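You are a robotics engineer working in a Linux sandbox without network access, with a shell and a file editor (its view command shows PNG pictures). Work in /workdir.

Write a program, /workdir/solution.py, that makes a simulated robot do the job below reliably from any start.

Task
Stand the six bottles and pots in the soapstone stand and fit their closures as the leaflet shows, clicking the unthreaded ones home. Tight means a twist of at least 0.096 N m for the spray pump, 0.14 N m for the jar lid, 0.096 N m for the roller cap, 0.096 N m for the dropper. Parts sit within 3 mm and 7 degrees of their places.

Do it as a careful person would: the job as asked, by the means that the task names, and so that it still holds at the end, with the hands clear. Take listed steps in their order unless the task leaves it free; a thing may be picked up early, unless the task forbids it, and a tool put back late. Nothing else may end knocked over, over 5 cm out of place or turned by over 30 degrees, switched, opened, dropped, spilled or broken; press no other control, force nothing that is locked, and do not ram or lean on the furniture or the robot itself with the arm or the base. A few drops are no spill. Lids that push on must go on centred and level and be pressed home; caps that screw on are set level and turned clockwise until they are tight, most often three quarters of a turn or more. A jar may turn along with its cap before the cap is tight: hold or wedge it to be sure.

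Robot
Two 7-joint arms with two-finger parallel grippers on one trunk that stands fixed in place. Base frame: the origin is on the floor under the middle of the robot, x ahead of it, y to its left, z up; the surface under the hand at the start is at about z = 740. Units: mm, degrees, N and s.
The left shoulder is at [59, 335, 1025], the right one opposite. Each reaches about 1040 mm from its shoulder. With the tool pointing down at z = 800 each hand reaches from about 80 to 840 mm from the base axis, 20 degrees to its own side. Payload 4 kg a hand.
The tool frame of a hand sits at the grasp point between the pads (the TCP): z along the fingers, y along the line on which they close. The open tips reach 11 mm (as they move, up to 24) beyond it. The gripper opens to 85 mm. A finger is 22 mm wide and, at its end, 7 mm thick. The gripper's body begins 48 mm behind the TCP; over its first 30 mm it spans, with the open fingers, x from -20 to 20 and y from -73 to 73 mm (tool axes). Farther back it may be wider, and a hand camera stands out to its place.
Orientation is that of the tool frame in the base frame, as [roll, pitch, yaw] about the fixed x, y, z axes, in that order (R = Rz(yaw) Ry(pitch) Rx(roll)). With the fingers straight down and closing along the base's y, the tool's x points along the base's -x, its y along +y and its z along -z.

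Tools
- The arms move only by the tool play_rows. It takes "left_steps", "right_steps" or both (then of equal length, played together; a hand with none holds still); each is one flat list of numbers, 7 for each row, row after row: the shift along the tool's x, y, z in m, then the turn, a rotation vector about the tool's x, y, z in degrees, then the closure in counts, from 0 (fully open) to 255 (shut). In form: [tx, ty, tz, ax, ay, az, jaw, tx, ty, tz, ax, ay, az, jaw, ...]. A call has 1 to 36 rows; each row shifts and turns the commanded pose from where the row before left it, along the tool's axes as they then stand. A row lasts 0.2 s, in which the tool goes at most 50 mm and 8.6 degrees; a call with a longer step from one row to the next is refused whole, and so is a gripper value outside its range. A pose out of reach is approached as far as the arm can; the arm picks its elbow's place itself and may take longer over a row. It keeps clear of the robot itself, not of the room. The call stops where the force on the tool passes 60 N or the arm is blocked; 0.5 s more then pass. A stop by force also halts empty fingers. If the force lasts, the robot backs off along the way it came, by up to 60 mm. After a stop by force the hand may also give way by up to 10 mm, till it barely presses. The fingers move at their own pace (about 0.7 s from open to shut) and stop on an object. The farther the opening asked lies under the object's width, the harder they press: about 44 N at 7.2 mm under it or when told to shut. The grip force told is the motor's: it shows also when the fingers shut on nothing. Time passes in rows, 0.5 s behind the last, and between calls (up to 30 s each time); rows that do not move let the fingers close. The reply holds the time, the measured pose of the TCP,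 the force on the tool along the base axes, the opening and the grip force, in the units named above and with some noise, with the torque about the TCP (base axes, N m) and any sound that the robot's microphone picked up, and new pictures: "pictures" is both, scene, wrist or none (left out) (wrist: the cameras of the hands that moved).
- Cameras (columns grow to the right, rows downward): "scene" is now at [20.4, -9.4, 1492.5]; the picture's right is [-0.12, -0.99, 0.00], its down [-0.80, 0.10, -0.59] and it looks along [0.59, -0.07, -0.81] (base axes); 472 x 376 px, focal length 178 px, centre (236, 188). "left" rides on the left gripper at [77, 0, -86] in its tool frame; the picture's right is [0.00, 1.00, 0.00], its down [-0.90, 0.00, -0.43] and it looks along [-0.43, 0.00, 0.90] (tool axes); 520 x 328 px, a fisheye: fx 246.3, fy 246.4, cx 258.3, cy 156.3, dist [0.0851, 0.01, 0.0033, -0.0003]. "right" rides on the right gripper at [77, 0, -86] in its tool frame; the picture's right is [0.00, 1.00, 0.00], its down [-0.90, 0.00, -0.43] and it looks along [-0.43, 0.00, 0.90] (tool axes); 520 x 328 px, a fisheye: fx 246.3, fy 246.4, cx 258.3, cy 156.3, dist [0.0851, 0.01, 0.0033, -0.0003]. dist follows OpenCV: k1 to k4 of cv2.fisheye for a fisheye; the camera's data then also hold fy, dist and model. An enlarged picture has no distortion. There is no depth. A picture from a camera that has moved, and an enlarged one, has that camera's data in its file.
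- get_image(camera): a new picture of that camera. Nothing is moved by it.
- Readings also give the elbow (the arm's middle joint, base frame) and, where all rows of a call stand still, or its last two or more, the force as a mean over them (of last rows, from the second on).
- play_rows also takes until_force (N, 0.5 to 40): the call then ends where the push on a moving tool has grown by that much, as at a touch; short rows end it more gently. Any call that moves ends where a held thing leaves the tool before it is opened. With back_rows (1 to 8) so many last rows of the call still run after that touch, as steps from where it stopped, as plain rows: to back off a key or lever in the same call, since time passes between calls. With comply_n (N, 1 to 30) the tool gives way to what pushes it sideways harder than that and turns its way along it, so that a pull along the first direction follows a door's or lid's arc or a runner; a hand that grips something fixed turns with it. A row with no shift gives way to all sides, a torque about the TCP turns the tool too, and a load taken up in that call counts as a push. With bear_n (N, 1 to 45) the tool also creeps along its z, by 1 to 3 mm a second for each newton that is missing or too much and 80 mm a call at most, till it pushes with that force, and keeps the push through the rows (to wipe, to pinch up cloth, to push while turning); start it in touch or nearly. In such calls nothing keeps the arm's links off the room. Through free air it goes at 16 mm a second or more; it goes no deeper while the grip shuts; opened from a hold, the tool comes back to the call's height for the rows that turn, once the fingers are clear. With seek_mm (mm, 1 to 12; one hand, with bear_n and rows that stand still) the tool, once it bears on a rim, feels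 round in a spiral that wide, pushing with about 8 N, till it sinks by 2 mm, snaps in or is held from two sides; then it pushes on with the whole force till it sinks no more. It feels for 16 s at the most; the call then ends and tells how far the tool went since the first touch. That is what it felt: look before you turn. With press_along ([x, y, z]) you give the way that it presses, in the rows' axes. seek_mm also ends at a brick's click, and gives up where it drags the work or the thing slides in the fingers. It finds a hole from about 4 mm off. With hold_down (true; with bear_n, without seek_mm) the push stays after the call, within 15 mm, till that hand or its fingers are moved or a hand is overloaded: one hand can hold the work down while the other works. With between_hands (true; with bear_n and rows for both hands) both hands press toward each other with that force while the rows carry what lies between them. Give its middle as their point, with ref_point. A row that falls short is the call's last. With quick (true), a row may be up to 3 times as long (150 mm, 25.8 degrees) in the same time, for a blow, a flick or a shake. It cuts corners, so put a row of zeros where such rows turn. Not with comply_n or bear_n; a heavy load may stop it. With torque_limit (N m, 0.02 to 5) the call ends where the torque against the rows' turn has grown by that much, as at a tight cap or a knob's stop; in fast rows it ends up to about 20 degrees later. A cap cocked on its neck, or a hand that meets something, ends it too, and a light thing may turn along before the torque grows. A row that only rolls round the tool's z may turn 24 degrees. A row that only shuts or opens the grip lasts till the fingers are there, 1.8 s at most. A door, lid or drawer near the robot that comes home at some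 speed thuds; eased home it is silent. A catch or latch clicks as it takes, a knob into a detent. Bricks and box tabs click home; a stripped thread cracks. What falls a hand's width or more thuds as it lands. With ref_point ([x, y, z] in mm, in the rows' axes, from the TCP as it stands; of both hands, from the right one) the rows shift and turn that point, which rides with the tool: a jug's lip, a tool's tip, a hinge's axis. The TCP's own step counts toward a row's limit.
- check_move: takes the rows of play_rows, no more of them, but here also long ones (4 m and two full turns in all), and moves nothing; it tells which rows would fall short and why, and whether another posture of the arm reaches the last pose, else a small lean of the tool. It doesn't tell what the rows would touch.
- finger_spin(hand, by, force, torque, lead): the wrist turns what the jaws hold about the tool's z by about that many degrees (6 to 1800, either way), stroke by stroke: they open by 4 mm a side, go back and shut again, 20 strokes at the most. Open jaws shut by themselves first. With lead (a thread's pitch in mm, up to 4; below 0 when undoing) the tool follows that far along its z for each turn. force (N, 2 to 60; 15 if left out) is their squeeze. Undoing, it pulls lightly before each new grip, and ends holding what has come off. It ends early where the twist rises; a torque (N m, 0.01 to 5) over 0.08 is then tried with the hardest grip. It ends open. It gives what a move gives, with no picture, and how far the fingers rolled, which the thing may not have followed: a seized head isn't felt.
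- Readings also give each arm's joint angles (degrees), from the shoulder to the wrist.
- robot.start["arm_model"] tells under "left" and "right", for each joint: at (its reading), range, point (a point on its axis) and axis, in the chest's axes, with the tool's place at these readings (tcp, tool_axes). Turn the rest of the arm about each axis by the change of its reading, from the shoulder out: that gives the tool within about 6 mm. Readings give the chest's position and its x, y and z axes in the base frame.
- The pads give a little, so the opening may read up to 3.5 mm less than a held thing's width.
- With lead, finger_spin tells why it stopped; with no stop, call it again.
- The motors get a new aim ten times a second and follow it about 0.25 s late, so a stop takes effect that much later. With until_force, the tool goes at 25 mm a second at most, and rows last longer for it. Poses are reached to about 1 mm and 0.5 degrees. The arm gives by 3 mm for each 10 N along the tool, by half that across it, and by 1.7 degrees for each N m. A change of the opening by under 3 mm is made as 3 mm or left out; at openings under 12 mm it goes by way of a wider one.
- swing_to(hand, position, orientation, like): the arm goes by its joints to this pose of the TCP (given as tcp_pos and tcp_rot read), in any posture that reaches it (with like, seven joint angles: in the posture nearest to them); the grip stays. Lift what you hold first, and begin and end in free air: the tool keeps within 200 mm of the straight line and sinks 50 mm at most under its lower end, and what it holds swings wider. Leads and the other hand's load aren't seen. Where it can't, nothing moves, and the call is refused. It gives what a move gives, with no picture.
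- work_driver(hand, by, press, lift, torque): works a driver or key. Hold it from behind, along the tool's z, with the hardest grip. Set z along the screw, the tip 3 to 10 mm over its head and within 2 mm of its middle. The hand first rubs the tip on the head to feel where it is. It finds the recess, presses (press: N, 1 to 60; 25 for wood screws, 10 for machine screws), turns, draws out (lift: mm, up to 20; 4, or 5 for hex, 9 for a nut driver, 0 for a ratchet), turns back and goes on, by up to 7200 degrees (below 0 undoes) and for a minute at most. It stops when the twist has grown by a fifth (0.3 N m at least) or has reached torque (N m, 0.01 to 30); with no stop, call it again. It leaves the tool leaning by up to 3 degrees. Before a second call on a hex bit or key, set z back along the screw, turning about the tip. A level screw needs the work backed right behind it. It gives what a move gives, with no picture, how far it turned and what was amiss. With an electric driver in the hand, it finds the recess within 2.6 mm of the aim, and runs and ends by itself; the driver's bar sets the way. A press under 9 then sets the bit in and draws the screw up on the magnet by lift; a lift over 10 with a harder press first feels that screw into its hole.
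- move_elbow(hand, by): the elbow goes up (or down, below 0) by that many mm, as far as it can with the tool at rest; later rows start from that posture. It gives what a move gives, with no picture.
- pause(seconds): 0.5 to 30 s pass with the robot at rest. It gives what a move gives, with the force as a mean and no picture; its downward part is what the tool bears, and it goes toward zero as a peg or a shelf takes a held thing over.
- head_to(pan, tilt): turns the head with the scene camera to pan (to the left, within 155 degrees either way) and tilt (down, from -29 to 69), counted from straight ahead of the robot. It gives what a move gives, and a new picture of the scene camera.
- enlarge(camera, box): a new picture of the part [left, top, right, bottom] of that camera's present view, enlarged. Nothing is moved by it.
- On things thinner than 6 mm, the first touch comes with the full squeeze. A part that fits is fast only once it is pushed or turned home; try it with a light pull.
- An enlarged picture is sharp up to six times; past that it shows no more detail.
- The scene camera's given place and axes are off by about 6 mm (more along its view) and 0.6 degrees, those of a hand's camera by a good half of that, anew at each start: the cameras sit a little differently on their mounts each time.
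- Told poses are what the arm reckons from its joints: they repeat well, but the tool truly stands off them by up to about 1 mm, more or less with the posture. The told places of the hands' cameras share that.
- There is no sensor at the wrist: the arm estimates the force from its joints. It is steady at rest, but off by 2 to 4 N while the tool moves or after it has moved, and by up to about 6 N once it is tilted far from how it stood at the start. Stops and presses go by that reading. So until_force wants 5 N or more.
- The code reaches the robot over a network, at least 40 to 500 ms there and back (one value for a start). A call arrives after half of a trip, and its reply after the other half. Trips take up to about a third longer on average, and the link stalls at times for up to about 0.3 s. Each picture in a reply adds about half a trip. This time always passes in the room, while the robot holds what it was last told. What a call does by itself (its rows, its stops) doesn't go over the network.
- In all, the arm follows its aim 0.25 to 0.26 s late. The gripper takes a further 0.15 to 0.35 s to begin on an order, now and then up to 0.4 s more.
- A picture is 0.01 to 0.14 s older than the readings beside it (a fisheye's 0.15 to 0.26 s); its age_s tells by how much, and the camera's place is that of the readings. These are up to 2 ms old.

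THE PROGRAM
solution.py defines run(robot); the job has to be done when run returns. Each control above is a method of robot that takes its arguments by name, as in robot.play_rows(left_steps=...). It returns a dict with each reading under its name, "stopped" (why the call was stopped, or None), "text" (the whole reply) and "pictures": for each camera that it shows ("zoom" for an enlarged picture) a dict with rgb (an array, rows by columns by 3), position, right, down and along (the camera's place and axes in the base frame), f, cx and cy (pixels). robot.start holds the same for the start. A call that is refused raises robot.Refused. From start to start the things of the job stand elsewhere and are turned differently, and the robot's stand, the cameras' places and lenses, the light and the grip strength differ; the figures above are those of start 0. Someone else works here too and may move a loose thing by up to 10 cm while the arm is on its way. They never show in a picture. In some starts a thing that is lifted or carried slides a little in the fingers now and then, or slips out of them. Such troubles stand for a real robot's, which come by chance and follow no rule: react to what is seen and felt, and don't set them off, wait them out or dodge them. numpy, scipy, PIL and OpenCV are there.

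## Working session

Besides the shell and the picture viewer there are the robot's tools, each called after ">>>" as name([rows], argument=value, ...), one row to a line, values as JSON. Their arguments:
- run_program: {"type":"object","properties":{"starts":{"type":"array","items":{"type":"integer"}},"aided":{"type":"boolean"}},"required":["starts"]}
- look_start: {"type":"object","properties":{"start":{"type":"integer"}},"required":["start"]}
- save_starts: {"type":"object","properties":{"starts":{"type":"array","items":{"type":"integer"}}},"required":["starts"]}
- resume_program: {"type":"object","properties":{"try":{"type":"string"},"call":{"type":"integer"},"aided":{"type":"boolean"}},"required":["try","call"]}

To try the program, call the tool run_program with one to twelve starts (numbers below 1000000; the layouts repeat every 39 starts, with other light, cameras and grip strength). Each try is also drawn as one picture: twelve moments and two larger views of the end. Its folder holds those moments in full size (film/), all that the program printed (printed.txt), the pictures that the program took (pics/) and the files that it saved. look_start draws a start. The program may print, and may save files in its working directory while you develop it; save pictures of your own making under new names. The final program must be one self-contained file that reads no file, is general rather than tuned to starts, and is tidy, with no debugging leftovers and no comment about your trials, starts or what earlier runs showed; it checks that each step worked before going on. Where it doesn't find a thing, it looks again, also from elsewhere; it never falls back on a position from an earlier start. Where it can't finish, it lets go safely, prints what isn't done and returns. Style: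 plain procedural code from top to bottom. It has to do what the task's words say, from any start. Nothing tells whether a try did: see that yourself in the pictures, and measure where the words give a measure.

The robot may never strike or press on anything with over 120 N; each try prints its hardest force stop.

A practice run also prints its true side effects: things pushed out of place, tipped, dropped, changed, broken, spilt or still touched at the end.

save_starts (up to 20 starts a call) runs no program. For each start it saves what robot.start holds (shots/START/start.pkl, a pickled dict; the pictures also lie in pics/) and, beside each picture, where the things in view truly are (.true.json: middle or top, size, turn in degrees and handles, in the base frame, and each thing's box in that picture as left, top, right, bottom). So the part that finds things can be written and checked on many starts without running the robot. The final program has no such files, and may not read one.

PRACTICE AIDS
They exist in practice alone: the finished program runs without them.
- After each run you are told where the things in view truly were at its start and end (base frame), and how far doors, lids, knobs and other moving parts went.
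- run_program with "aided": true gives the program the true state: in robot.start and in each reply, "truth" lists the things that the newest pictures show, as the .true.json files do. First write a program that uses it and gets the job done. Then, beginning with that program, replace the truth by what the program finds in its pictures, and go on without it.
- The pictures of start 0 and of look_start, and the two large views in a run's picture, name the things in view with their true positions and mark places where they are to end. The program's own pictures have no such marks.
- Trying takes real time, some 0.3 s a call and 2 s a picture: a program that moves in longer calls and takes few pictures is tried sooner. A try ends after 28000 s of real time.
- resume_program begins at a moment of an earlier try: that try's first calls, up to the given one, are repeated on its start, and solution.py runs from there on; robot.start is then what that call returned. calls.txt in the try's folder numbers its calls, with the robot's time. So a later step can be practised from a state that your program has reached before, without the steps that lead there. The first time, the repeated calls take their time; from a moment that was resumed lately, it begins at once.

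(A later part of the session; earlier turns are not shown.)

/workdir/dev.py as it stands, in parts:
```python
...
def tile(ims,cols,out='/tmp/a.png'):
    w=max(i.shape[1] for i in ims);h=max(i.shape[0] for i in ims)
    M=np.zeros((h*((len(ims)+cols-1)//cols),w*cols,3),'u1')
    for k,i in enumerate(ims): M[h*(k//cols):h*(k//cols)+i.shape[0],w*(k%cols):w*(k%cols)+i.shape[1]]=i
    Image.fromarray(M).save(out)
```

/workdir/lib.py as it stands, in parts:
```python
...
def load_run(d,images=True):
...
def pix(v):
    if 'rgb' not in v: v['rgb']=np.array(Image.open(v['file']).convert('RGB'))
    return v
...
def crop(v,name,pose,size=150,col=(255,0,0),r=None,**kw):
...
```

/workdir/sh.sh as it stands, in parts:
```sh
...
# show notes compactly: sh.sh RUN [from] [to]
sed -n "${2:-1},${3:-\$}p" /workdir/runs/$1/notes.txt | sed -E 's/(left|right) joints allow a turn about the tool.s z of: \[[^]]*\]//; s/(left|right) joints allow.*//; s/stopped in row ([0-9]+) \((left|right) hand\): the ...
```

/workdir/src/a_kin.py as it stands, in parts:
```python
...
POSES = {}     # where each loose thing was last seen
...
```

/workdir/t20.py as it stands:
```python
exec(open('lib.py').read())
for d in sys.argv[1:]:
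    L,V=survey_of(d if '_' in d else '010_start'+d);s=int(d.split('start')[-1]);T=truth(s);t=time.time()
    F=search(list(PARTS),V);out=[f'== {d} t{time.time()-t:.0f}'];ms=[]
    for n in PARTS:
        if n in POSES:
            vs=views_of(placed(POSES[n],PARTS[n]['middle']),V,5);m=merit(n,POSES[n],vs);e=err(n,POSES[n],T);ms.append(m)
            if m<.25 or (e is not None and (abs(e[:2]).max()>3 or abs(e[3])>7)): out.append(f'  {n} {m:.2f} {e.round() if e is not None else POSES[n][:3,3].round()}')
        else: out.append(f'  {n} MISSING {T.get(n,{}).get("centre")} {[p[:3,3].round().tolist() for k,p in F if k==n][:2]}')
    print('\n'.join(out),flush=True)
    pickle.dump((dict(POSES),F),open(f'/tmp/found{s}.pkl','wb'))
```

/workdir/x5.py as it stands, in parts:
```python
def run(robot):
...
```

>>> run_program(starts=[0,1,2,3,9,10,14,21])

```text
start 0: the program ran to its end; ended at 2774 s after 1575 calls; force stops 0; side effects: none; picture: runs/014_start0/film.png
truly, at the start (base frame, mm): soapstone stand middle [531.0, -63.0, 751.0], turned -3.0 degrees; rose water bottle middle [810.0, 201.0, 758.0], turned 101.0 degrees; roller bottle middle [411.0, 208.0, 753.0], turned 146.0 degrees; almond oil bottle middle [736.0, -512.0, 784.0], turned -90.0 degrees; cream jar middle [586.0, 332.0, 766.0], turned -44.0 degrees; kohl pot middle [653.0, -353.0, 770.0], turned -108.0 degrees; powder shaker middle [497.0, -544.0, 781.0], turned 42.0 degrees; inner disc middle [630.0, 140.0, 757.0], turned 76.0 degrees; spray pump middle [658.0, 337.0, 752.0], turned -75.0 degrees; spray nozzle middle [557.0, 127.0, 757.0], turned -4.0 degrees; spray cap middle [567.0, 75.0, 763.0], turned 165.0 degrees; jar lid middle [711.0, -145.0, 752.0], turned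 129.0 degrees; roller ball insert middle [474.0, 271.0, 758.0], turned -108.0 degrees; roller cap middle [472.0, 102.0, 762.0], turned 174.0 degrees; dropper middle [607.0, -616.0, 753.0], turned 106.0 degrees; sifter middle [446.0, -478.0, 747.0], turned -147.0 degrees
truly, at the end (base frame, mm): soapstone stand middle [531.0, -63.0, 751.0], turned -3.0 degrees; rose water bottle middle [275.0, -18.0, 758.0], turned -90.0 degrees; roller bottle middle [411.0, 208.0, 753.0], turned 146.0 degrees; almond oil bottle middle [615.0, -30.0, 784.0], turned -4.0 degrees; cream jar middle [448.0, -89.0, 767.0], turned -1.0 degrees; kohl pot middle [530.0, -94.0, 770.0], turned -3.0 degrees; powder shaker middle [612.0, -98.0, 781.0], turned -3.0 degrees; inner disc middle [448.0, -89.0, 787.0], turned 47.0 degrees; spray pump middle [658.0, 337.0, 752.0], turned -75.0 degrees; spray nozzle middle [557.0, 127.0, 757.0], turned -4.0 degrees; spray cap middle [567.0, 75.0, 763.0], turned 165.0 degrees; jar lid middle [448.0, -89.0, 787.0], turned -5.0 degrees; roller ball insert middle [474.0, 271.0, 758.0], turned -108.0 degrees; roller cap middle [472.0, 102.0, 762.0], turned -171.0 degrees; dropper middle [615.0, -30.0, 804.0], turned -169.0 degrees; sifter middle [612.0, -98.0, 814.0], turned 16.0 degrees
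not done: ['roller bottle', 'rose water bottle', 'spray pump', 'spray nozzle', 'spray cap', 'roller ball insert', 'roller cap'] 332

start 1: the simulator could not run this start; take another

start 2: the simulator could not run this start; take another

start 3: the program ran to its end; ended at 3134 s after 1667 calls; force stops 0; side effects: none; picture: runs/014_start3/film.png
truly, at the start (base frame, mm): soapstone stand middle [659.0, -111.0, 751.0], turned 75.0 degrees; rose water bottle middle [677.0, 214.0, 793.0], turned 9.0 degrees; roller bottle middle [476.0, 232.0, 786.0], turned -163.0 degrees; almond oil bottle middle [590.0, -613.0, 756.0], turned -99.0 degrees; cream jar middle [592.0, 335.0, 765.0], turned -116.0 degrees; kohl pot middle [599.0, -336.0, 770.0], turned -147.0 degrees; powder shaker middle [517.0, -472.0, 781.0], turned -138.0 degrees; inner disc middle [730.0, 130.0, 757.0], turned -170.0 degrees; spray pump middle [558.0, 251.0, 762.0], turned -69.0 degrees; spray nozzle middle [743.0, 229.0, 757.0], turned -85.0 degrees; spray cap middle [676.0, 85.0, 763.0], turned 1.0 degrees; jar lid middle [613.0, 100.0, 762.0], turned -90.0 degrees; roller ball insert middle [547.0, 177.0, 758.0], turned 63.0 degrees; roller cap middle [547.0, 101.0, 762.0], turned 21.0 degrees; dropper middle [665.0, -510.0, 763.0], turned 162.0 degrees; sifter middle [451.0, -513.0, 751.0], turned -11.0 degrees
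truly, at the end (base frame, mm): soapstone stand middle [658.0, -112.0, 751.0], turned 75.0 degrees; rose water bottle middle [602.0, -182.0, 793.0], turned 75.0 degrees; roller bottle middle [623.0, -102.0, 786.0], turned 76.0 degrees; almond oil bottle middle [643.0, -24.0, 784.0], turned 76.0 degrees; cream jar middle [667.0, -199.0, 767.0], turned 169.0 degrees; kohl pot middle [689.0, -120.0, 770.0], turned 75.0 degrees; powder shaker middle [710.0, -40.0, 781.0], turned 75.0 degrees; inner disc middle [667.0, -198.0, 787.0], turned -13.0 degrees; spray pump middle [602.0, -182.0, 808.0], turned 104.0 degrees; spray nozzle middle [602.0, -183.0, 862.0], turned -25.0 degrees; spray cap middle [602.0, -185.0, 859.0], turned -58.0 degrees; jar lid middle [667.0, -199.0, 787.0], turned 33.0 degrees; roller ball insert middle [446.0, -18.0, 748.0], turned 132.0 degrees; roller cap middle [623.0, -102.0, 826.0], turned 124.0 degrees; dropper middle [643.0, -24.0, 804.0], turned 170.0 degrees; sifter middle [710.0, -40.0, 814.0], turned -86.0 degrees
not done: ['spray nozzle', 'spray cap', 'roller ball insert'] 304

start 9: the program ran to its end; ended at 3096 s after 1745 calls; force stops 0; side effects: none; picture: runs/014_start9/film.png
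truly, at the start (base frame, mm): soapstone stand middle [557.0, -79.0, 751.0], turned -24.0 degrees; rose water bottle middle [732.0, 347.0, 793.0], turned 35.0 degrees; roller bottle middle [565.0, 156.0, 786.0], turned -111.0 degrees; almond oil bottle middle [698.0, -426.0, 784.0], turned 8.0 degrees; cream jar middle [663.0, 328.0, 767.0], turned -90.0 degrees; kohl pot middle [661.0, -293.0, 770.0], turned -177.0 degrees; powder shaker middle [542.0, -489.0, 781.0], turned 121.0 degrees; inner disc middle [670.0, 207.0, 757.0], turned -54.0 degrees; spray pump middle [607.0, 290.0, 762.0], turned 53.0 degrees; spray nozzle middle [617.0, 221.0, 757.0], turned 157.0 degrees; spray cap middle [769.0, 70.0, 753.0], turned 173.0 degrees; jar lid middle [761.0, 23.0, 752.0], turned -36.0 degrees; roller ball insert middle [495.0, 206.0, 748.0], turned -58.0 degrees; roller cap middle [494.0, 339.0, 752.0], turned 70.0 degrees; dropper middle [770.0, -502.0, 762.0], turned -90.0 degrees; sifter middle [485.0, -386.0, 747.0], turned 97.0 degrees
truly, at the end (base frame, mm): soapstone stand middle [557.0, -79.0, 751.0], turned -24.0 degrees; rose water bottle middle [498.0, -11.0, 793.0], turned -24.0 degrees; roller bottle middle [572.0, -45.0, 786.0], turned -24.0 degrees; almond oil bottle middle [647.0, -78.0, 784.0], turned -24.0 degrees; cream jar middle [470.0, -74.0, 767.0], turned -112.0 degrees; kohl pot middle [545.0, -107.0, 770.0], turned -23.0 degrees; powder shaker middle [620.0, -140.0, 781.0], turned -24.0 degrees; inner disc middle [471.0, -73.0, 787.0], turned -92.0 degrees; spray pump middle [498.0, -11.0, 808.0], turned 52.0 degrees; spray nozzle middle [498.0, -11.0, 860.0], turned 119.0 degrees; spray cap middle [499.0, -11.0, 857.0], turned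 56.0 degrees; jar lid middle [470.0, -74.0, 787.0], turned -165.0 degrees; roller ball insert middle [573.0, -46.0, 827.0], turned 33.0 degrees; roller cap middle [572.0, -45.0, 826.0], turned 15.0 degrees; dropper middle [647.0, -78.0, 804.0], turned -135.0 degrees; sifter middle [621.0, -140.0, 814.0], turned 144.0 degrees
not done: ['spray nozzle', 'spray cap'] 264

start 10: the simulator could not run this start; take another

start 14: the simulator could not run this start; take another

start 21: the program ran to its end; ended at 3039 s after 1457 calls; force stops 0; side effects: none; picture: runs/014_start21/film.png
truly, at the start (base frame, mm): soapstone stand middle [586.0, -80.0, 751.0], turned -149.0 degrees; rose water bottle middle [716.0, 233.0, 793.0], turned 11.0 degrees; roller bottle middle [518.0, 361.0, 786.0], turned -128.0 degrees; almond oil bottle middle [638.0, -482.0, 784.0], turned 175.0 degrees; cream jar middle [787.0, 208.0, 767.0], turned -44.0 degrees; kohl pot middle [724.0, -338.0, 770.0], turned -84.0 degrees; powder shaker middle [531.0, -400.0, 781.0], turned 43.0 degrees; inner disc middle [614.0, 260.0, 757.0], turned 53.0 degrees; spray pump middle [729.0, 292.0, 762.0], turned 101.0 degrees; spray nozzle middle [809.0, 364.0, 757.0], turned -132.0 degrees; spray cap middle [779.0, -23.0, 753.0], turned -54.0 degrees; jar lid middle [736.0, 126.0, 762.0], turned -2.0 degrees; roller ball insert middle [474.0, 316.0, 748.0], turned 145.0 degrees; roller cap middle [471.0, 244.0, 752.0], turned 85.0 degrees; dropper middle [679.0, -396.0, 763.0], turned -79.0 degrees; sifter middle [464.0, -408.0, 747.0], turned -4.0 degrees
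truly, at the end (base frame, mm): soapstone stand middle [586.0, -80.0, 751.0], turned -149.0 degrees; rose water bottle middle [675.0, -69.0, 793.0], turned -148.0 degrees; roller bottle middle [605.0, -112.0, 786.0], turned -148.0 degrees; almond oil bottle middle [535.0, -155.0, 784.0], turned -150.0 degrees; cream jar middle [640.0, -11.0, 767.0], turned -58.0 degrees; kohl pot middle [570.0, -53.0, 770.0], turned 31.0 degrees; powder shaker middle [500.0, -96.0, 781.0], turned -149.0 degrees; inner disc middle [640.0, -11.0, 787.0], turned 40.0 degrees; spray pump middle [729.0, 292.0, 762.0], turned 101.0 degrees; spray nozzle middle [809.0, 364.0, 757.0], turned -132.0 degrees; spray cap middle [779.0, -23.0, 753.0], turned -54.0 degrees; jar lid middle [640.0, -11.0, 787.0], turned -102.0 degrees; roller ball insert middle [605.0, -112.0, 828.0], turned 166.0 degrees; roller cap middle [415.0, 5.0, 755.0], turned 0.0 degrees; dropper middle [535.0, -155.0, 804.0], turned 68.0 degrees; sifter middle [500.0, -95.0, 814.0], turned 73.0 degrees
not done: ['spray pump', 'spray nozzle', 'spray cap', 'roller cap'] 314
```

```bash
cd /workdir; ls runs | tail -8; for s in 0 3 9 21; do echo "== $s"; grep -E "SETBACK|ERROR|REFUSED|ROWS|missing|hunt|review|thud|crack" runs/014_start$s/notes.txt | sed -E 's/ +/ /g' | cut -c1-150 | awk '{k=$0; sub(/^[0-9]+ [0-9]+s v[0-9]+ /,"",k); if(k!=p) print; p=k}' | head -24; done
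```

```text
014_start0
014_start1
014_start10
014_start14
014_start2
014_start21
014_start3
014_start9
== 0
150 194s v66 missing ()
205 304s v80 SETBACK roller bottle the right hand has no free way to [385. 208. 802.]
421 686s v134 SETBACK rose water bottle there is no way to grip the rose water bottle
850 1437s v244 SETBACK rose water bottle the left hand did not get there: stopped in row 3 (left hand): the held thing left the tool; the commanded po
== 3
147 184s v66 missing ()
624 1124s v159 SETBACK spray nozzle the spray nozzle is not home
804 1407s v178 SETBACK spray cap no hand gets over the spray cap
848 1494s v189 SETBACK roller ball insert the left hand has no free way to [394. -18. 795.]
877 1556s v197 SETBACK roller ball insert the right hand has no free way to [394. -18. 795.]
891 1578s v201 SETBACK roller ball insert the right hand has no free way to [395. -17. 795.]
1026 1890s v227 REFUSED [ 15.9 36.9 -3.8 69.2 -77.1 -34.2 5.1] [ 22.63 25.31 -1.37 76.75 -38.73 24.14 -57.04]
1027 1906s v227 ROWS [ 38.1 25.9 23.3 77.1 -57.9 31. -45.4] None
== 9
152 197s v66 missing ()
583 1009s v153 SETBACK spray nozzle the spray nozzle is not home
753 1282s v174 SETBACK spray cap the fingers met something on the way to the spray cap
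821 1385s v184 SETBACK spray cap no hand gets over the spray cap
1091 1915s v230 REFUSED [-32.6 64.1 -0.8 39.6 -42.4 77.6 117.4] [ -4.88 53.15 0. 103.63 -101.46 68.3 -24.27]
1092 1934s v230 ROWS [-13.8 54.2 -13.8 103.2 -97.3 58.2 -22.7] None
1391 2573s v277 REFUSED [ 3.5 34.6 -31.9 112.4 61.8 -1.8 35.3] [-11.29 39.19 -0.08 122.62 82.9 -71.9 -18.71]
1392 2581s v277 ROWS [-43.7 51.4 -48.1 121.4 90.8 -37.7 -16.1] None
1603 2882s v307 hunt shaker cap None <[ 571.5 -395.3 750.4] t0.1> ()
1704 3034s v320 SETBACK shaker cap the shaker cap is not home
== 21
148 248s v66 missing (roller cap)
454 914s v139 SETBACK spray pump there is no way to grip the spray pump
629 1270s v170 REFUSED [ 33.8 39.9 -4.1 95.7 87.5 -39.5 -54. ] [ 33.39 42.52 -2.75 82.23 53.05 7.72 -46.83]
630 1284s v170 ROWS [ 28.6 43.1 -11.2 82.3 72.1 11.4 -62.2] None
677 1383s v180 SETBACK roller cap the roller cap does not go in
860 1756s v217 REFUSED [-10.9 38.7 -1.1 91.1 77.1 -0.7 -26.7] [11.09 43.1 -0.56 72.75 42.15 50.26 14.31]
861 1763s v217 ROWS [ 2.3 44.7 -17.8 72.1 55.6 56.9 7.2] None
1121 2415s v257 SETBACK kohl stick the right hand did not get there: stopped in row 4 (right hand): the held thing left the tool; the commanded pose i
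1139 2450s v262 hunt kohl stick None <[ 742.2 -331.8 756.3] t90.1> ()
```

```bash
cd /workdir && for s in 0 1 2 3 9 10 14 21; do echo "$s: $(stat -c '%y' runs/014_start$s | cut -c12-19) $(ls runs/014_start$s | tr '\n' ' ')"; done; cat runs/014_start1/printed.txt 2>/dev/null | tail -5; tail -2 runs/014_start1/calls.txt runs/014_start2/calls.txt runs/014_start10/calls.txt 2>/dev/null; free -m; df -h /workdir | tail -1
```

```text
0: 07:32:51 calls.txt checks.pkl film film.png log.pkl notes.txt pics printed.txt setbacks.txt solution.py 
1: 06:20:29 pics printed.txt solution.py 
2: 06:20:42 pics printed.txt solution.py 
3: 07:47:56 calls.txt checks.pkl film film.png log.pkl notes.txt pics printed.txt setbacks.txt solution.py 
9: 07:48:40 calls.txt checks.pkl film film.png log.pkl notes.txt pics printed.txt setbacks.txt solution.py 
10: 06:20:28 pics printed.txt solution.py 
14: 06:20:29 pics printed.txt solution.py 
21: 07:38:40 calls.txt checks.pkl film film.png log.pkl notes.txt pics printed.txt setbacks.txt solution.py 
               total        used        free      shared  buff/cache   available
Mem:            3984         277        3794          13          74        3707
Swap:              0           0           0
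/dev/vda        252G  2.8G   79G   4% /
```

```bash
cd /workdir && for s in 0 3 9 21; do grep -E " seated " runs/014_start$s/notes.txt | sed -E 's/^[0-9]+ [0-9]+s v[0-9]+ seated //' | awk -v s=$s '{print $0}' ; done | python3 -c "
import sys,re,collections
D=collections.defaultdict(list)
for l in sys.stdin:
    m=re.match(r'(.*?) (-?[\d.]+) \((.*)\)(.*)',l);a=[float(x) for x in m[3].split()];D[m[1]].append(f'{float(m[2]):.2f}:{a[0]:.1f}/{a[1]:.1f}/{a[2]:.0f}')
for k,v in D.items(): print(k,' '.join(v))
"; for s in 0 3 9 21; do grep -E " (down|pressed|screwed|thumb|CHECKPOINT down) " runs/014_start$s/notes.txt | sed -E 's/^[0-9]+ [0-9]+s v[0-9]+ //; s/\[ +/[/g; s/ +/ /g' | awk '/^down/{gsub(/[\[\]]/,""); d=d" "$4; next} /^CHECKPOINT/{printf "\n%s %s:%s", $3,$4,d; d=""; next} /^pressed/{gsub(/[\[\]]/,""); printf " P%s",$4; next} {printf " [%s]", $0}' | grep -vE "almond|roller bottle|rose|powder|kohl pot|cream" | tr '\n' ';'; echo; done
```

```text
almond oil bottle 0.64:0.5/-1.0/0 0.63:0.4/-1.0/0 0.58:0.7/-0.5/0 0.64:0.1/-0.7/0
powder shaker 0.81:0.9/-0.3/1 0.67:0.6/-0.4/1 0.75:0.8/-0.4/0 0.71:1.1/-0.3/1
kohl pot 0.66:0.6/-0.4/1 0.62:0.6/-0.8/0 0.68:0.9/-0.4/1 0.62:0.5/-0.4/1
cream jar 0.60:0.5/-1.0/0 0.62:1.1/-0.8/1 0.52:0.2/-0.7/1 0.49:0.5/1.4/1
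dropper 0.58:1.2/6.0/0 0.51:0.7/-0.1/0 0.48:0.7/5.8/0 0.47:0.1/-0.1/0 0.54:1.1/5.9/0 0.48:1.1/0.2/0 0.42:1.2/5.8/1 0.37:1.9/-0.1/1
inner disc 0.73:0.6/1.1/1 0.80:0.6/-0.1/1 0.80:0.7/0.1/1 0.71:1.0/0.3/1 0.77:1.2/0.5/2 0.82:1.8/0.4/1 0.65:1.6/2.5/1 0.66:1.8/2.7/2
jar lid 0.69:0.2/5.4/0 0.62:0.7/0.5/1 0.63:0.2/5.7/0 0.55:1.8/0.6/1 0.60:0.9/5.6/0 0.60:0.7/0.4/0 0.55:0.4/7.7/1 0.52:0.5/-0.0/0
kohl stick 0.48:0.6/0.7/1 0.47:0.8/1.9/0 0.50:1.0/1.0/0 0.46:1.1/0.9/0 0.45:1.0/0.7/0 0.50:0.7/0.5/0 0.47:1.1/0.8/0 0.46:1.1/1.1/1
sifter 0.69:0.8/1.1/1 0.70:0.9/1.2/1 0.68:1.1/1.2/0 0.66:1.3/1.4/0 0.68:0.3/1.3/1 0.66:0.7/1.4/1 0.68:0.7/1.2/1 0.62:0.8/0.8/1
shaker cap 0.77:0.2/2.6/0 0.72:0.3/2.5/0 0.72:1.0/2.6/0 0.65:0.6/2.6/0 0.78:0.8/2.8/0 0.72:0.9/2.9/0 0.65:0.6/2.8/1 0.62:0.8/2.1/1 0.61:1.0/2.5/0
roller bottle 0.74:0.6/-0.1/0 0.76:0.5/0.1/0 0.66:0.3/-0.4/1
rose water bottle 0.59:0.4/-0.3/0 0.67:0.2/-0.5/0 0.65:1.6/-0.6/0
spray pump 0.70:1.2/5.0/0 0.64:1.2/-0.9/0 0.70:0.9/5.2/0 0.70:0.9/-1.0/0
spray nozzle 0.62:0.5/4.8/1 0.56:0.7/4.6/0 0.70:1.1/4.4/1 0.67:1.1/4.4/1 0.64:1.3/4.5/1 0.61:0.6/4.1/1 0.61:1.0/4.0/0 0.57:1.2/3.6/0 0.63:1.6/3.8/0 0.61:1.5/3.7/0
spray cap 0.75:0.6/3.7/1 0.75:0.5/2.8/1
roller cap 0.35:0.5/5.6/0 0.37:0.8/-0.2/0 0.31:0.1/5.9/1 0.43:0.2/-0.3/0
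roller ball insert 0.60:1.2/1.5/1 0.48:1.1/1.4/1 0.20:0.8/0.8/1 0.13:1.9/1.2/1
;dropper : 6.6 [screwed dropper 725.00 2];inner disc: 1.01 P1.11 [thumb inner disc False];jar lid: 5.86 [screwed jar lid 455.00 2];kohl stick: 2.93 P2.89 [thumb kohl stick False];sifter : 0.46 P0.46 [thumb sifter False];shaker cap: 2.7 P2.6 [thumb shaker cap False];
 [put down True [0.36 -0.12 -0.33]];spray pump: 4.74 [screwed spray pump 724.00 2];spray nozzle: 4.61 P4.71 [thumb spray nozzle False] [thumb spray nozzle False] [thumb spray nozzle False] [thumb spray nozzle False];spray cap: 3.83 P3.73 [put down True [-0.19 -0.87 0.17]] [put down True [-0.69 0.11 0.69]];roller cap: 6.44 [screwed roller cap 724.00 2];dropper : 6.02 [screwed dropper 724.00 2] [put down True [0.24 -0.35 1.42]];inner disc: 0.28 P0.28 [thumb inner disc False];jar lid: 6.16 [screwed jar lid 444.00 2];kohl stick: 0.96 P1.16 [thumb kohl stick False] [put down True [0.4 0.45 0.04]];sifter : 0.97 P0.97 [thumb sifter False];shaker cap: 2.7 P2.7 [thumb shaker cap False];
;spray pump: 5.24 [screwed spray pump 724.00 2];spray nozzle: 4.24 P4.24 [thumb spray nozzle False] [thumb spray nozzle False] [thumb spray nozzle False] [thumb spray nozzle False] [put down True [0.54 -0.04 0.53]];spray cap: 3.42 P3.02 [put down True [0.83 0.24 -0.53]];roller ball: 2.02 P1.56 [thumb roller ball insert False] [put down True [0.57 0.16 0.02]];roller cap: 6.9 [screwed roller cap 724.00 2];dropper : 5.75 [screwed dropper 724.00 2];inner disc: 0.44 P0.34 [thumb inner disc False];jar lid: 5.42 [screwed jar lid 459.00 2] [put down True [0.69 0.06 0.12]];kohl stick: 2.77 P2.65 [thumb kohl stick False];sifter : 1.31 P1.31 [thumb sifter False];shaker cap: 2.77 P2.77 [thumb shaker cap False] [thumb shaker cap False];
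;roller ball: 7.56 P7.32 [thumb roller ball insert False] [put down True [-0.27 -0.19 -0.64]] [put down True [-0.08 -0.16 0.64]] [put down True [-0.77 0.31 0.73]] [put down True [-0.58 -0.27 -2.44]] [put down True [0.21 -0.15 0.31]];dropper : 21.93 20.86 20.84 20.91 21.2 20.9 20.98 21.14 19.58 21. 21.29 20.64 5.48 [screwed dropper 724.00 2];inner disc: 1.66 P1.56 [thumb inner disc False];jar lid: 8.44 [screwed jar lid 454.00 2];kohl stick: 0.68 P0.68 [thumb kohl stick False];sifter : 0.92 P0.82 [thumb sifter False];shaker cap: 2.55 P2.64 [thumb shaker cap False];
```

```bash
cd /workdir && grep -A60 "CHECKPOINT down spray nozzle" runs/014_start9/notes.txt | sed -E 's/\[ +/[/g; s/ +/ /g' | cut -c1-110 | head -34; grep -c heard runs/014_start*/notes.txt; grep -h heard runs/014_start*/notes.txt | cut -d' ' -f4- | sort | uniq -c
```

```text
508 891s v147 CHECKPOINT down spray nozzle
509 892s v147 press 8 -0.10 [0.2 0.4 4.1] 0
510 894s v147 press 8.00 -0.10 [0.1 0.4 4. ] 0
511 895s v147 press 8.00 -0.10 [0.2 0.4 4. ] 0
512 896s v147 press 8.00 -0.10 [0.2 0.4 4. ] 0
513 898s v147 press 8.00 -0.10 [0.2 0.4 4. ] 0
514 899s v147 press 8.00 0.00 [0.2 0.3 4. ] 0
515 900s v147 press 8.00 0.00 [0.2 0.3 3.9] 0
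516 902s v147 press 8.00 0.00 [0.1 0.3 4. ] 0
517 903s v147 press 8.00 0.00 [0.2 0.2 3.9] 0
518 904s v147 press 8.00 0.00 [0.2 0.3 4. ] 0
519 906s v147 press 8.00 0.00 [0.2 0.2 3.9] 0
520 907s v147 press 8.00 0.00 [0.2 0.2 3.9] 0
521 909s v147 press 8.00 0.00 [0.3 0.2 3.9] 0
522 910s v147 press 8.00 0.00 [0.2 0.2 3.9] 0
523 912s v147 press 8.00 0.00 [0.4 0.1 3.9] 0
524 913s v147 press 8.00 0.00 [0.3 0.1 3.8] 0
525 914s v147 press 8.00 0.00 [0.3 0.2 3.7] 0
526 916s v147 press 8.00 0.00 [0.3 0.2 3.8] 0
527 917s v147 press 8.00 0.00 [0.3 0.2 3.7] 0
528 918s v147 press 8.00 0.00 [0.3 0.1 3.7] 0
529 921s v147 press 8.00 0.00 [0.4 0.1 3.7] 0
530 922s v147 press 8.00 0.00 [0.4 0.1 3.7] 0
531 923s v147 press 8.00 0.00 [0.4 0. 3.7] 0
532 925s v147 press 8.00 0.00 [0.5 0.1 3.7] 0
533 926s v147 pressed [0.73 0.89 4.24] [1.1 0. 1.4] 14.70 0 
544 941s v150 seated spray nozzle 0.61 (0.60 4.06 0.96) 
544 941s v150 upright spray nozzle right 0.00 0 [36. 36. 0. 76. -0. 68. 104.]
549 963s v150 press 8 0.20 [1.1 0.4 3.9] 0
550 964s v150 press 8.00 0.20 [0.2 -0.2 5.2] 0
551 966s v150 press 13.50 0.30 [0.6 0.1 6.6] 0
552 968s v150 press 13.50 0.30 [0.6 0.1 6.6] 0
553 970s v150 press 13.50 0.30 [0.6 0.1 6.5] 0
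554 971s v150 press 13.50 0.30 [0.6 0.1 6.5] 0
runs/014_start0/notes.txt:0
runs/014_start21/notes.txt:0
runs/014_start3/notes.txt:0
runs/014_start9/notes.txt:0
```

```bash
cd /workdir && f(){ grep -vE "press|CHECKPOINT| spin |arrive|seat |upright|down " runs/014_start$1/notes.txt | awk -v a=$2 -v b=$3 '$1>=a && $1<=b' | sed -E 's/\[ +/[/g; s/ +/ /g; s/ v[0-9]+ / /' | cut -c1-${4:-125}; }; f 0 200 205 | head -4;  f 0 262 850 | grep -E "plan|inspect|SETB" | awk '{k=$0; sub(/^[0-9]+ [0-9]+s /,"",k); print}' | head -48
```

```text
204 300s inspect roller bottle 0.63 <[446.5 207.5 753. ] t90.0> (0.63 0.62)
204 300s plan roller bottle None r c9.8 w26 pl13 pick40 put50 tipz17
205 304s SETBACK roller bottle the right hand has no free way to [385. 208. 802.]
266 406s inspect rose water bottle 0.61 <[768.1 192.5 758.9] t90.1> (0.61 0.61)
266 406s plan rose water bottle None l c1.7 w36 pl13 pick20 put20 tipz56
298 470s inspect rose water bottle 0.60 <[317.8 -18.3 758.8] t90.0> (0.60 0.60)
298 470s plan rose water bottle None l c1.4 w36 pl13 pick20 put20 tipz39
325 517s inspect rose water bottle 0.59 <[318. -18.5 758.9] t90.0> (0.59 0.59)
325 517s plan rose water bottle None l c1.4 w36 pl13 pick20 put20 tipz39
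352 564s inspect rose water bottle 0.57 <[317.6 -18.7 758.9] t90.0> (0.57 0.57)
352 564s plan rose water bottle None l c1.4 w36 pl13 pick20 put20 tipz39
379 611s inspect rose water bottle 0.56 <[317.1 -18.5 758.9] t90.1> (0.56 0.56)
379 611s plan rose water bottle None l c1.4 w36 pl13 pick20 put20 tipz39
406 658s inspect rose water bottle 0.56 <[318.9 -18.5 759. ] t90.0> (0.56 0.56)
406 658s plan rose water bottle None l c1.4 w36 pl13 pick20 put20 tipz39
421 686s SETBACK rose water bottle there is no way to grip the rose water bottle
434 712s inspect rose water bottle 0.63 <[317.5 -19. 758.8] t89.9> (0.63 0.63)
434 712s plan rose water bottle None l c1.3 w36 pl13 pick20 put20 tipz39
463 762s inspect rose water bottle 0.59 <[318.6 -18.4 759. ] t90.0> (0.59 0.59)
463 762s plan rose water bottle None l c1.4 w36 pl13 pick20 put20 tipz39
490 809s inspect rose water bottle 0.61 <[317.5 -18.4 759. ] t90.0> (0.61 0.61)
490 809s plan rose water bottle None l c1.4 w36 pl13 pick20 put20 tipz39
517 856s inspect rose water bottle 0.60 <[318.5 -18.8 759. ] t90.0> (0.60 0.60)
517 856s plan rose water bottle None l c1.4 w36 pl13 pick20 put20 tipz39
544 902s inspect rose water bottle 0.57 <[318. -18.6 759.2] t90.0> (0.57 0.57)
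544 902s plan rose water bottle None l c1.4 w36 pl13 pick20 put20 tipz39
571 946s inspect rose water bottle 0.59 <[318.8 -18.3 759. ] t90.0> (0.59 0.59)
571 946s plan rose water bottle None l c1.4 w36 pl13 pick20 put20 tipz39
586 975s SETBACK rose water bottle there is no way to grip the rose water bottle
599 1000s inspect rose water bottle 0.63 <[318.5 -19. 758.9] t90.0> (0.63 0.63)
599 1000s plan rose water bottle None l c1.3 w36 pl13 pick20 put20 tipz39
626 1046s inspect rose water bottle 0.60 <[317.6 -18.5 758.9] t90.0> (0.60 0.60)
626 1046s plan rose water bottle None l c1.4 w36 pl13 pick20 put20 tipz39
653 1091s inspect rose water bottle 0.60 <[318.1 -18.5 758.9] t90.0> (0.60 0.60)
653 1091s plan rose water bottle None l c1.4 w36 pl13 pick20 put20 tipz39
680 1136s inspect rose water bottle 0.58 <[318.6 -18.8 759. ] t90.0> (0.58 0.58)
680 1136s plan rose water bottle None l c1.4 w36 pl13 pick20 put20 tipz39
707 1181s inspect rose water bottle 0.54 <[318.5 -18.1 758.7] t90.0> (0.54 0.54)
707 1181s plan rose water bottle None l c1.4 w36 pl13 pick20 put20 tipz39
734 1227s inspect rose water bottle 0.56 <[318. -18.3 759. ] t90.0> (0.56 0.56)
734 1227s plan rose water bottle None l c1.4 w36 pl13 pick20 put20 tipz39
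749 1256s SETBACK rose water bottle there is no way to grip the rose water bottle
762 1281s inspect rose water bottle 0.59 <[318. -18.5 759. ] t90.0> (0.59 0.59)
762 1281s plan rose water bottle None l c1.3 w36 pl13 pick20 put20 tipz39
789 1327s inspect rose water bottle 0.57 <[318.1 -18. 759.1] t90.0> (0.57 0.57)
789 1327s plan rose water bottle None l c1.4 w36 pl13 pick20 put20 tipz39
816 1372s inspect rose water bottle 0.59 <[318.4 -18.9 758.9] t90.0> (0.59 0.59)
816 1372s plan rose water bottle None l c1.4 w36 pl13 pick20 put20 tipz39
843 1420s inspect rose water bottle 0.59 <[318.6 -18.6 759. ] t90.0> (0.59 0.59)
843 1420s plan rose water bottle None l c1.4 w36 pl13 pick20 put20 tipz39
850 1437s SETBACK rose water bottle the left hand did not get there: stopped in row 3 (left hand): the held thing left the to
```

```bash
cd /workdir && ls runs/014_start1/pics runs/014_start10/pics | tr '\n' ' '; f(){ grep -vE "press|CHECKPOINT| spin |arrive|upright" runs/014_start$1/notes.txt | awk -v a=$2 -v b=$3 '$1>=a && $1<=b' | sed -E 's/\[ +/[/g; s/ +/ /g; s/ v[0-9]+ / /' | cut -c1-${4:-125}; }; f 21 148 175 | head -5; f 21 400 454 | tail -7; f 21 595 690 | tail -22; f 21 810 905 | head -16
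```

```text
runs/014_start1/pics: 000_left.json 000_left.png 000_right.json 000_right.png 000_scene.json 000_scene.png 005_scene.json 005_scene.png 006_zoom.json 006_zoom.png 007_zoom.json 007_zoom.png 008_zoom.json 008_zoom.png 012_zoom.json 012_zoom.png 016_zoom.json 016_zoom.png 021_zoom.json 021_zoom.png 026_zoom.json 026_zoom.png 030_zoom.json 030_zoom.png 034_zoom.json 034_zoom.png 039_zoom.json 039_zoom.png 043_zoom.json 043_zoom.png 044_zoom.json 044_zoom.png 047_zoom.json 047_zoom.png 048_zoom.json 048_zoom.png 052_zoom.json 052_zoom.png 053_zoom.json 053_zoom.png 056_zoom.json 056_zoom.png 058_zoom.json 058_zoom.png 061_zoom.json 061_zoom.png 062_zoom.json 062_zoom.png 066_zoom.json 066_zoom.png 067_zoom.json 067_zoom.png 070_zoom.json 070_zoom.png 072_zoom.json 072_zoom.png 075_zoom.json 075_zoom.png 076_zoom.json 076_zoom.png 080_zoom.json 080_zoom.png 081_zoom.json 081_zoom.png 084_zoom.json 084_zoom.png 085_zoom.json 085_zoom.png 089_zoom.json 089_zoom.png 090_zoom.json 090_zoom.png 093_zoom.json 093_zoom.png 094_zoom.json 094_zoom.png 100_zoom.json 100_zoom.png 103_zoom.json 103_zoom.png 107_zoom.json 107_zoom.png 111_zoom.json 111_zoom.png 114_zoom.json 114_zoom.png 118_zoom.json 118_zoom.png 121_zoom.json 121_zoom.png 125_zoom.json 125_zoom.png 126_zoom.json 126_zoom.png 129_zoom.json 129_zoom.png 130_zoom.json 130_zoom.png 133_zoom.json 133_zoom.png 134_zoom.json 134_zoom.png 138_zoom.json 138_zoom.png 139_zoom.json 139_zoom.png 142_zoom.json 142_zoom.png 143_zoom.json 143_zoom.png 146_zoom.json 146_zoom.png 147_zoom.json 147_zoom.png 151_zoom.json 151_zoom.png 152_zoom.json 152_zoom.png 155_zoom.json 155_zoom.png 156_zoom.json 156_zoom.png 159_zoom.json 159_zoom.png 160_zoom.json 160_zoom.png 164_zoom.json 164_zoom.png 165_zoom.json 165_zoom.png 168_zoom.json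 168_zoom.png 169_zoom.json 169_zoom.png 172_zoom.json 172_zoom.png 173_zoom.json 173_zoom.png  runs/014_start10/pics: 000_left.json 000_left.png 000_right.json 000_right.png 000_scene.json 000_scene.png 005_scene.json 005_scene.png 006_zoom.json 006_zoom.png 007_zoom.json 007_zoom.png 008_zoom.json 008_zoom.png 012_zoom.json 012_zoom.png 016_zoom.json 016_zoom.png 020_zoom.json 020_zoom.png 024_zoom.json 024_zoom.png 029_zoom.json 029_zoom.png 035_zoom.json 035_zoom.png 038_zoom.json 038_zoom.png 045_zoom.json 045_zoom.png 046_zoom.json 046_zoom.png 049_zoom.json 049_zoom.png 050_zoom.json 050_zoom.png 054_zoom.json 054_zoom.png 055_zoom.json 055_zoom.png 058_zoom.json 058_zoom.png 059_zoom.json 059_zoom.png 063_zoom.json 063_zoom.png 064_zoom.json 064_zoom.png 067_zoom.json 067_zoom.png 068_zoom.json 068_zoom.png 072_zoom.json 072_zoom.png 073_zoom.json 073_zoom.png 080_zoom.json 080_zoom.png 081_zoom.json 081_zoom.png 085_zoom.json 085_zoom.png 086_zoom.json 086_zoom.png 089_zoom.json 089_zoom.png 090_zoom.json 090_zoom.png 093_zoom.json 093_zoom.png 094_zoom.json 094_zoom.png 098_zoom.json 098_zoom.png 099_zoom.json 099_zoom.png 104_zoom.json 104_zoom.png 107_zoom.json 107_zoom.png 112_zoom.json 112_zoom.png 117_zoom.json 117_zoom.png 121_zoom.json 121_zoom.png 124_zoom.json 124_zoom.png 127_zoom.json 127_zoom.png 131_zoom.json 131_zoom.png 132_zoom.json 132_zoom.png 135_zoom.json 135_zoom.png 136_zoom.json 136_zoom.png 139_zoom.json 139_zoom.png 140_zoom.json 140_zoom.png 144_zoom.json 144_zoom.png 145_zoom.json 145_zoom.png 148_zoom.json 148_zoom.png 149_zoom.json 149_zoom.png 152_zoom.json 152_zoom.png 153_zoom.json 153_zoom.png 157_zoom.json 157_zoom.png 158_zoom.json 158_zoom.png 161_zoom.json 161_zoom.png 162_zoom.json 162_zoom.png 165_zoom.json 165_zoom.png 166_zoom.json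 166_zoom.png 170_zoom.json 170_zoom.png 171_zoom.json 171_zoom.png 174_zoom.json 174_zoom.png 175_zoom.json 175_zoom.png 178_zoom.json 178_zoom.png 179_zoom.json 179_zoom.png 148 248s missing (roller cap)
160 271s inspect roller cap -0.12 <[476.9 -417.8 752. ] t90.0> (-0.22 -0.12)
173 302s inspect roller cap 0.29 <[472.3 259.7 752.7] t90.0> (0.29 0.29)
426 860s hold cream jar 0.75 0.75 [-0.11 -0.12 0. ] [0.04 -0.02 -0.03] 41.20
426 860s seat cream jar (0.90 0.21) [0.09 0.54 0. ] [-0. 0. -0.12]
428 868s down [0.07 -0.22 0.78] [0.3 1. 0.7] 41.20 0 ose now lies on the 
441 891s seated cream jar 0.49 (0.45 1.40 1.03) -179.65
454 914s inspect spray pump 0.70 <[720. 338.2 764. ] t89.8> (0.70 0.70)
454 914s plan spray pump None None
454 914s SETBACK spray pump there is no way to grip the spray pump
628 1266s hold roller cap 0.17 0.17 [0.07 -0. 0.09] [-0.02 -0.27 0.01] 23.60
629 1270s REFUSED [33.8 39.9 -4.1 95.7 87.5 -39.5 -54. ] [33.39 42.52 -2.75 82.23 53.05 7.72 -46.83]
630 1284s ROWS [28.6 43.1 -11.2 82.3 72.1 11.4 -62.2] None
635 1296s hold roller cap -0.31 0.27 [-1.48 0. -4.07] [0. -5.12 -0. ] 23.60
637 1302s put down True [-0.27 -0.19 -0.64]
651 1327s inspect roller cap 0.17 <[416. 3.7 739.1] t0.0> (0.17 0.17)
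651 1327s plan roller cap r c1.2 w24 pl13 pick10 put10 tipz7 None
655 1337s last look roller cap 0.26 [-0.27 0.37 -0.04] [0. 0.03 -0. ]
657 1343s grip roller cap 23.60 23.60 19.80 (0.10 -0.80 0.70)
660 1346s hold roller cap 0.44 0.44 [-0.13 -0.39 -0.44] [0.03 0.2 0.01] 23.60
664 1355s hold roller cap 0.43 0.43 [-0.14 0.15 -0.22] [-0. -0.11 -0. ] 23.60
664 1355s seat roller cap (0.80 0.35) [-0.18 0.19 -0. ] [-0. -0. -0.02]
666 1362s down [0.6 -0.6 21.93] [-0.3 -0.8 2.1] 23.60 0 ose now lies on the 
669 1365s hold roller cap 0.37 0.37 [0.08 -0.03 -0.11] [0.02 -0.08 0. ] 23.60
669 1365s seat roller cap (0.76 0.36) [-0.23 0.15 -0.01] [-0. -0.01 -0.03]
671 1372s down [0.62 0.59 20.86] [-0.2 -1.6 2.4] 23.60 0 ose now lies on the 
674 1375s hold roller cap 0.37 0.37 [0.09 0.12 -0.29] [0.01 0.35 0. ] 23.60
674 1375s seat roller cap (0.74 0.34) [0.13 -0.16 0. ] [-0.01 -0. -0.02]
676 1382s down [0.59 1.04 20.84] [0.5 -1. 1.7] 23.60 0 ose now lies on the 
677 1383s SETBACK roller cap the roller cap does not go in
682 1391s hold roller cap 0.43 0.43 [0.29 -0.04 0.02] [0.04 -0.15 0.01] 23.60
684 1397s put down True [-0.08 -0.16 0.64]
811 1646s hold roller cap 0.36 0.36 [0.39 0.15 -0.13] [0. -0.07 0. ] 23.60
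811 1646s seat roller cap (0.76 0.37) [-0.08 -0.57 0.01] [-0. 0.01 -0.02]
813 1653s down [0.75 0.34 21. ] [0.5 -1.6 0.6] 23.60 0 ose now lies on the 
816 1656s hold roller cap 0.41 0.41 [-0.06 0.17 -0.11] [-0.02 -0.1 -0. ] 23.60
816 1656s seat roller cap (0.72 0.31) [0.23 -0.15 0. ] [0. 0.01 -0.02]
818 1662s down [1.08 0.2 21.29] [0.4 -0.3 1.1] 23.60 0 ose now lies on the 
821 1665s hold roller cap 0.39 0.39 [-0.04 -0.16 -0.27] [0.03 0.05 0.01] 23.60
821 1665s seat roller cap (0.71 0.29) [-0.1 -0.19 0.01] [0. 0.01 -0.01]
823 1672s down [0.79 0.26 20.64] [-0.4 -0.5 -1.4] 23.60 0 ose now lies on the 
824 1674s SETBACK roller cap the roller cap does not go in
829 1682s hold roller cap 0.46 0.46 [0.11 -0.12 -0.75] [0.02 0.42 0. ] 23.60
831 1688s put down True [0.21 -0.15 0.31]
847 1720s inspect dropper 0.44 <[718.6 -372.6 765. ] t93.2> (0.44 0.44)
847 1720s plan dropper r c9.4 w25 pl13 pick63 put30 tipz52 None
853 1738s last look dropper 0.46 [1.02 0.11 0.16] [-0.11 -0.01 0. ]
855 1744s grip dropper 24.80 24.80 19.70 (1.30 -0.30 -0.60)
```

View /workdir/runs/014_start21/film.png

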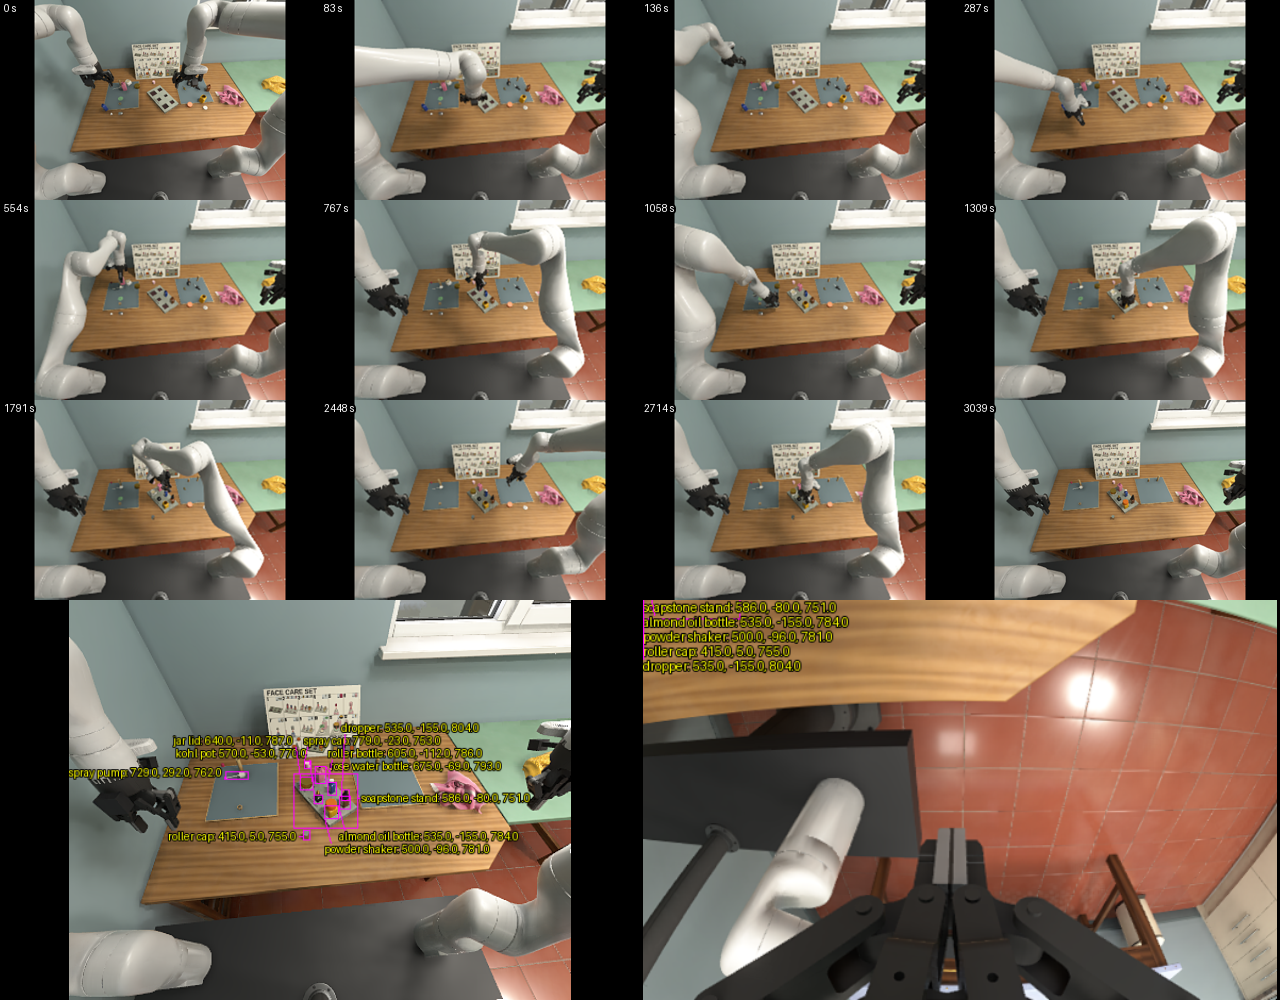

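```bash
cd /workdir && dmesg 2>/dev/null | grep -iE "oom|killed" | tail -4 | cut -c1-200; cat > t41.py <<'E'
exec(open('lib.py').read())
ims=[]
for s in (21,3,9):
    L=load_run(f'014_start{s}',False)
    V=[v for v in L['views'] if v['tag']=='roller cap' and 'roller cap' in v['poses']]
    print(s,[(v['n']) for v in V][:12])
    for v in V[:10]:
        pix(v);POSES.clear();POSES.update(v['poses'])
        ims.append(crop(v,'roller cap',v['poses']['roller cap'],140,None))
    while len(ims)%10: ims.append(np.zeros((140,140,3),'u1'))
tile(ims,10)
E
python3 t41.py; /usr/bin/time -v python3 t20.py 21 2>&1 | grep -E "Maximum res|Elapsed"
```

```text
21 [607, 610, 613, 616, 623, 642, 645, 648, 651, 655, 690, 695]
3 [895, 898, 901, 904, 911, 930, 933, 936, 939, 943, 959, 962]
9 [962, 965, 968, 971, 976, 994, 999, 1002, 1005, 1009, 1026, 1029]
```

View /tmp/a.png

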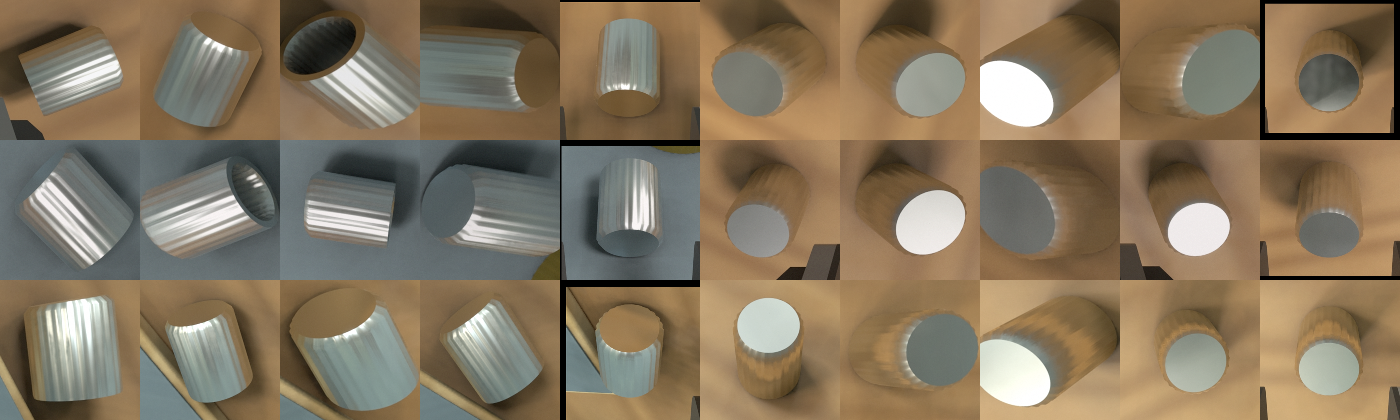

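```bash
cd /workdir && grep -E "insert" runs/014_start21/notes.txt | grep -vE "CHECK|upright" | sed -E 's/\[ +/[/g; s/ +/ /g; s/ v[0-9]+ / /' | cut -c1-130; cat > t41.py <<'E'
exec(open('lib.py').read())
ims=[];n='roller ball insert'
for s in (21,9):
    L=load_run(f'014_start{s}',False)
    V=[v for v in L['views'] if v['tag']==n][:11]
    for v in V:
        pix(v);POSES.clear();POSES.update(v['poses'])
        p=v['poses'][n] if n in v['poses'] else v['tool']@v['held'][1]
        ims.append(crop(v,n,p,128))
    while len(ims)%11: ims.append(np.zeros((128,128,3),'u1'))
tile(ims,11)
E
python3 t41.py; cat t20.py | head -30; python3 - <<'E'
import resource,subprocess
subprocess.run('python3 t20.py 21 >/dev/null 2>&1',shell=True);print(resource.getrusage(resource.RUSAGE_CHILDREN).ru_maxrss/1e3,'MB')
E
```

```text
508 1023s inspect roller ball insert 0.50 <[485.2 318.2 750.6] t100.1> (0.50 0.50)
508 1023s plan roller ball insert l c15.5 w17 pl13 pick25 put75 tipz11 None
514 1041s last look roller ball insert 0.46 [0.32 -0.15 -0.03] [-0.1 0. 0.01]
516 1048s grip roller ball insert 17.00 16.30 18.60 (1.60 0.50 0.40)
519 1051s hold roller ball insert 0.34 0.34 [-0.92 -0.19 -0.24] [-0. 0.17 0.01] 16.30
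525 1065s hold roller ball insert 0.02 0.10 [-1.44 0.42 1. ] [-0.01 -18.82 0.02] 16.30
525 1065s seat roller ball insert (0.63 0.71) [-0.28 0.02 -0. ] [0. 0.01 0.01]
565 1139s seated roller ball insert 0.20 (0.85 0.78 0.88) 
593 1192s thumb roller ball insert False
603 1208s seated roller ball insert 0.13 (1.86 1.24 1.07) 
exec(open('lib.py').read())
for d in sys.argv[1:]:
    L,V=survey_of(d if '_' in d else '010_start'+d);s=int(d.split('start')[-1]);T=truth(s);t=time.time()
    F=search(list(PARTS),V);out=[f'== {d} t{time.time()-t:.0f}'];ms=[]
    for n in PARTS:
        if n in POSES:
            vs=views_of(placed(POSES[n],PARTS[n]['middle']),V,5);m=merit(n,POSES[n],vs);e=err(n,POSES[n],T);ms.append(m)
            if m<.25 or (e is not None and (abs(e[:2]).max()>3 or abs(e[3])>7)): out.append(f'  {n} {m:.2f} {e.round() if e is not None else POSES[n][:3,3].round()}')
        else: out.append(f'  {n} MISSING {T.get(n,{}).get("centre")} {[p[:3,3].round().tolist() for k,p in F if k==n][:2]}')
    print('\n'.join(out),flush=True)
    pickle.dump((dict(POSES),F),open(f'/tmp/found{s}.pkl','wb'))
613.92 MB
```

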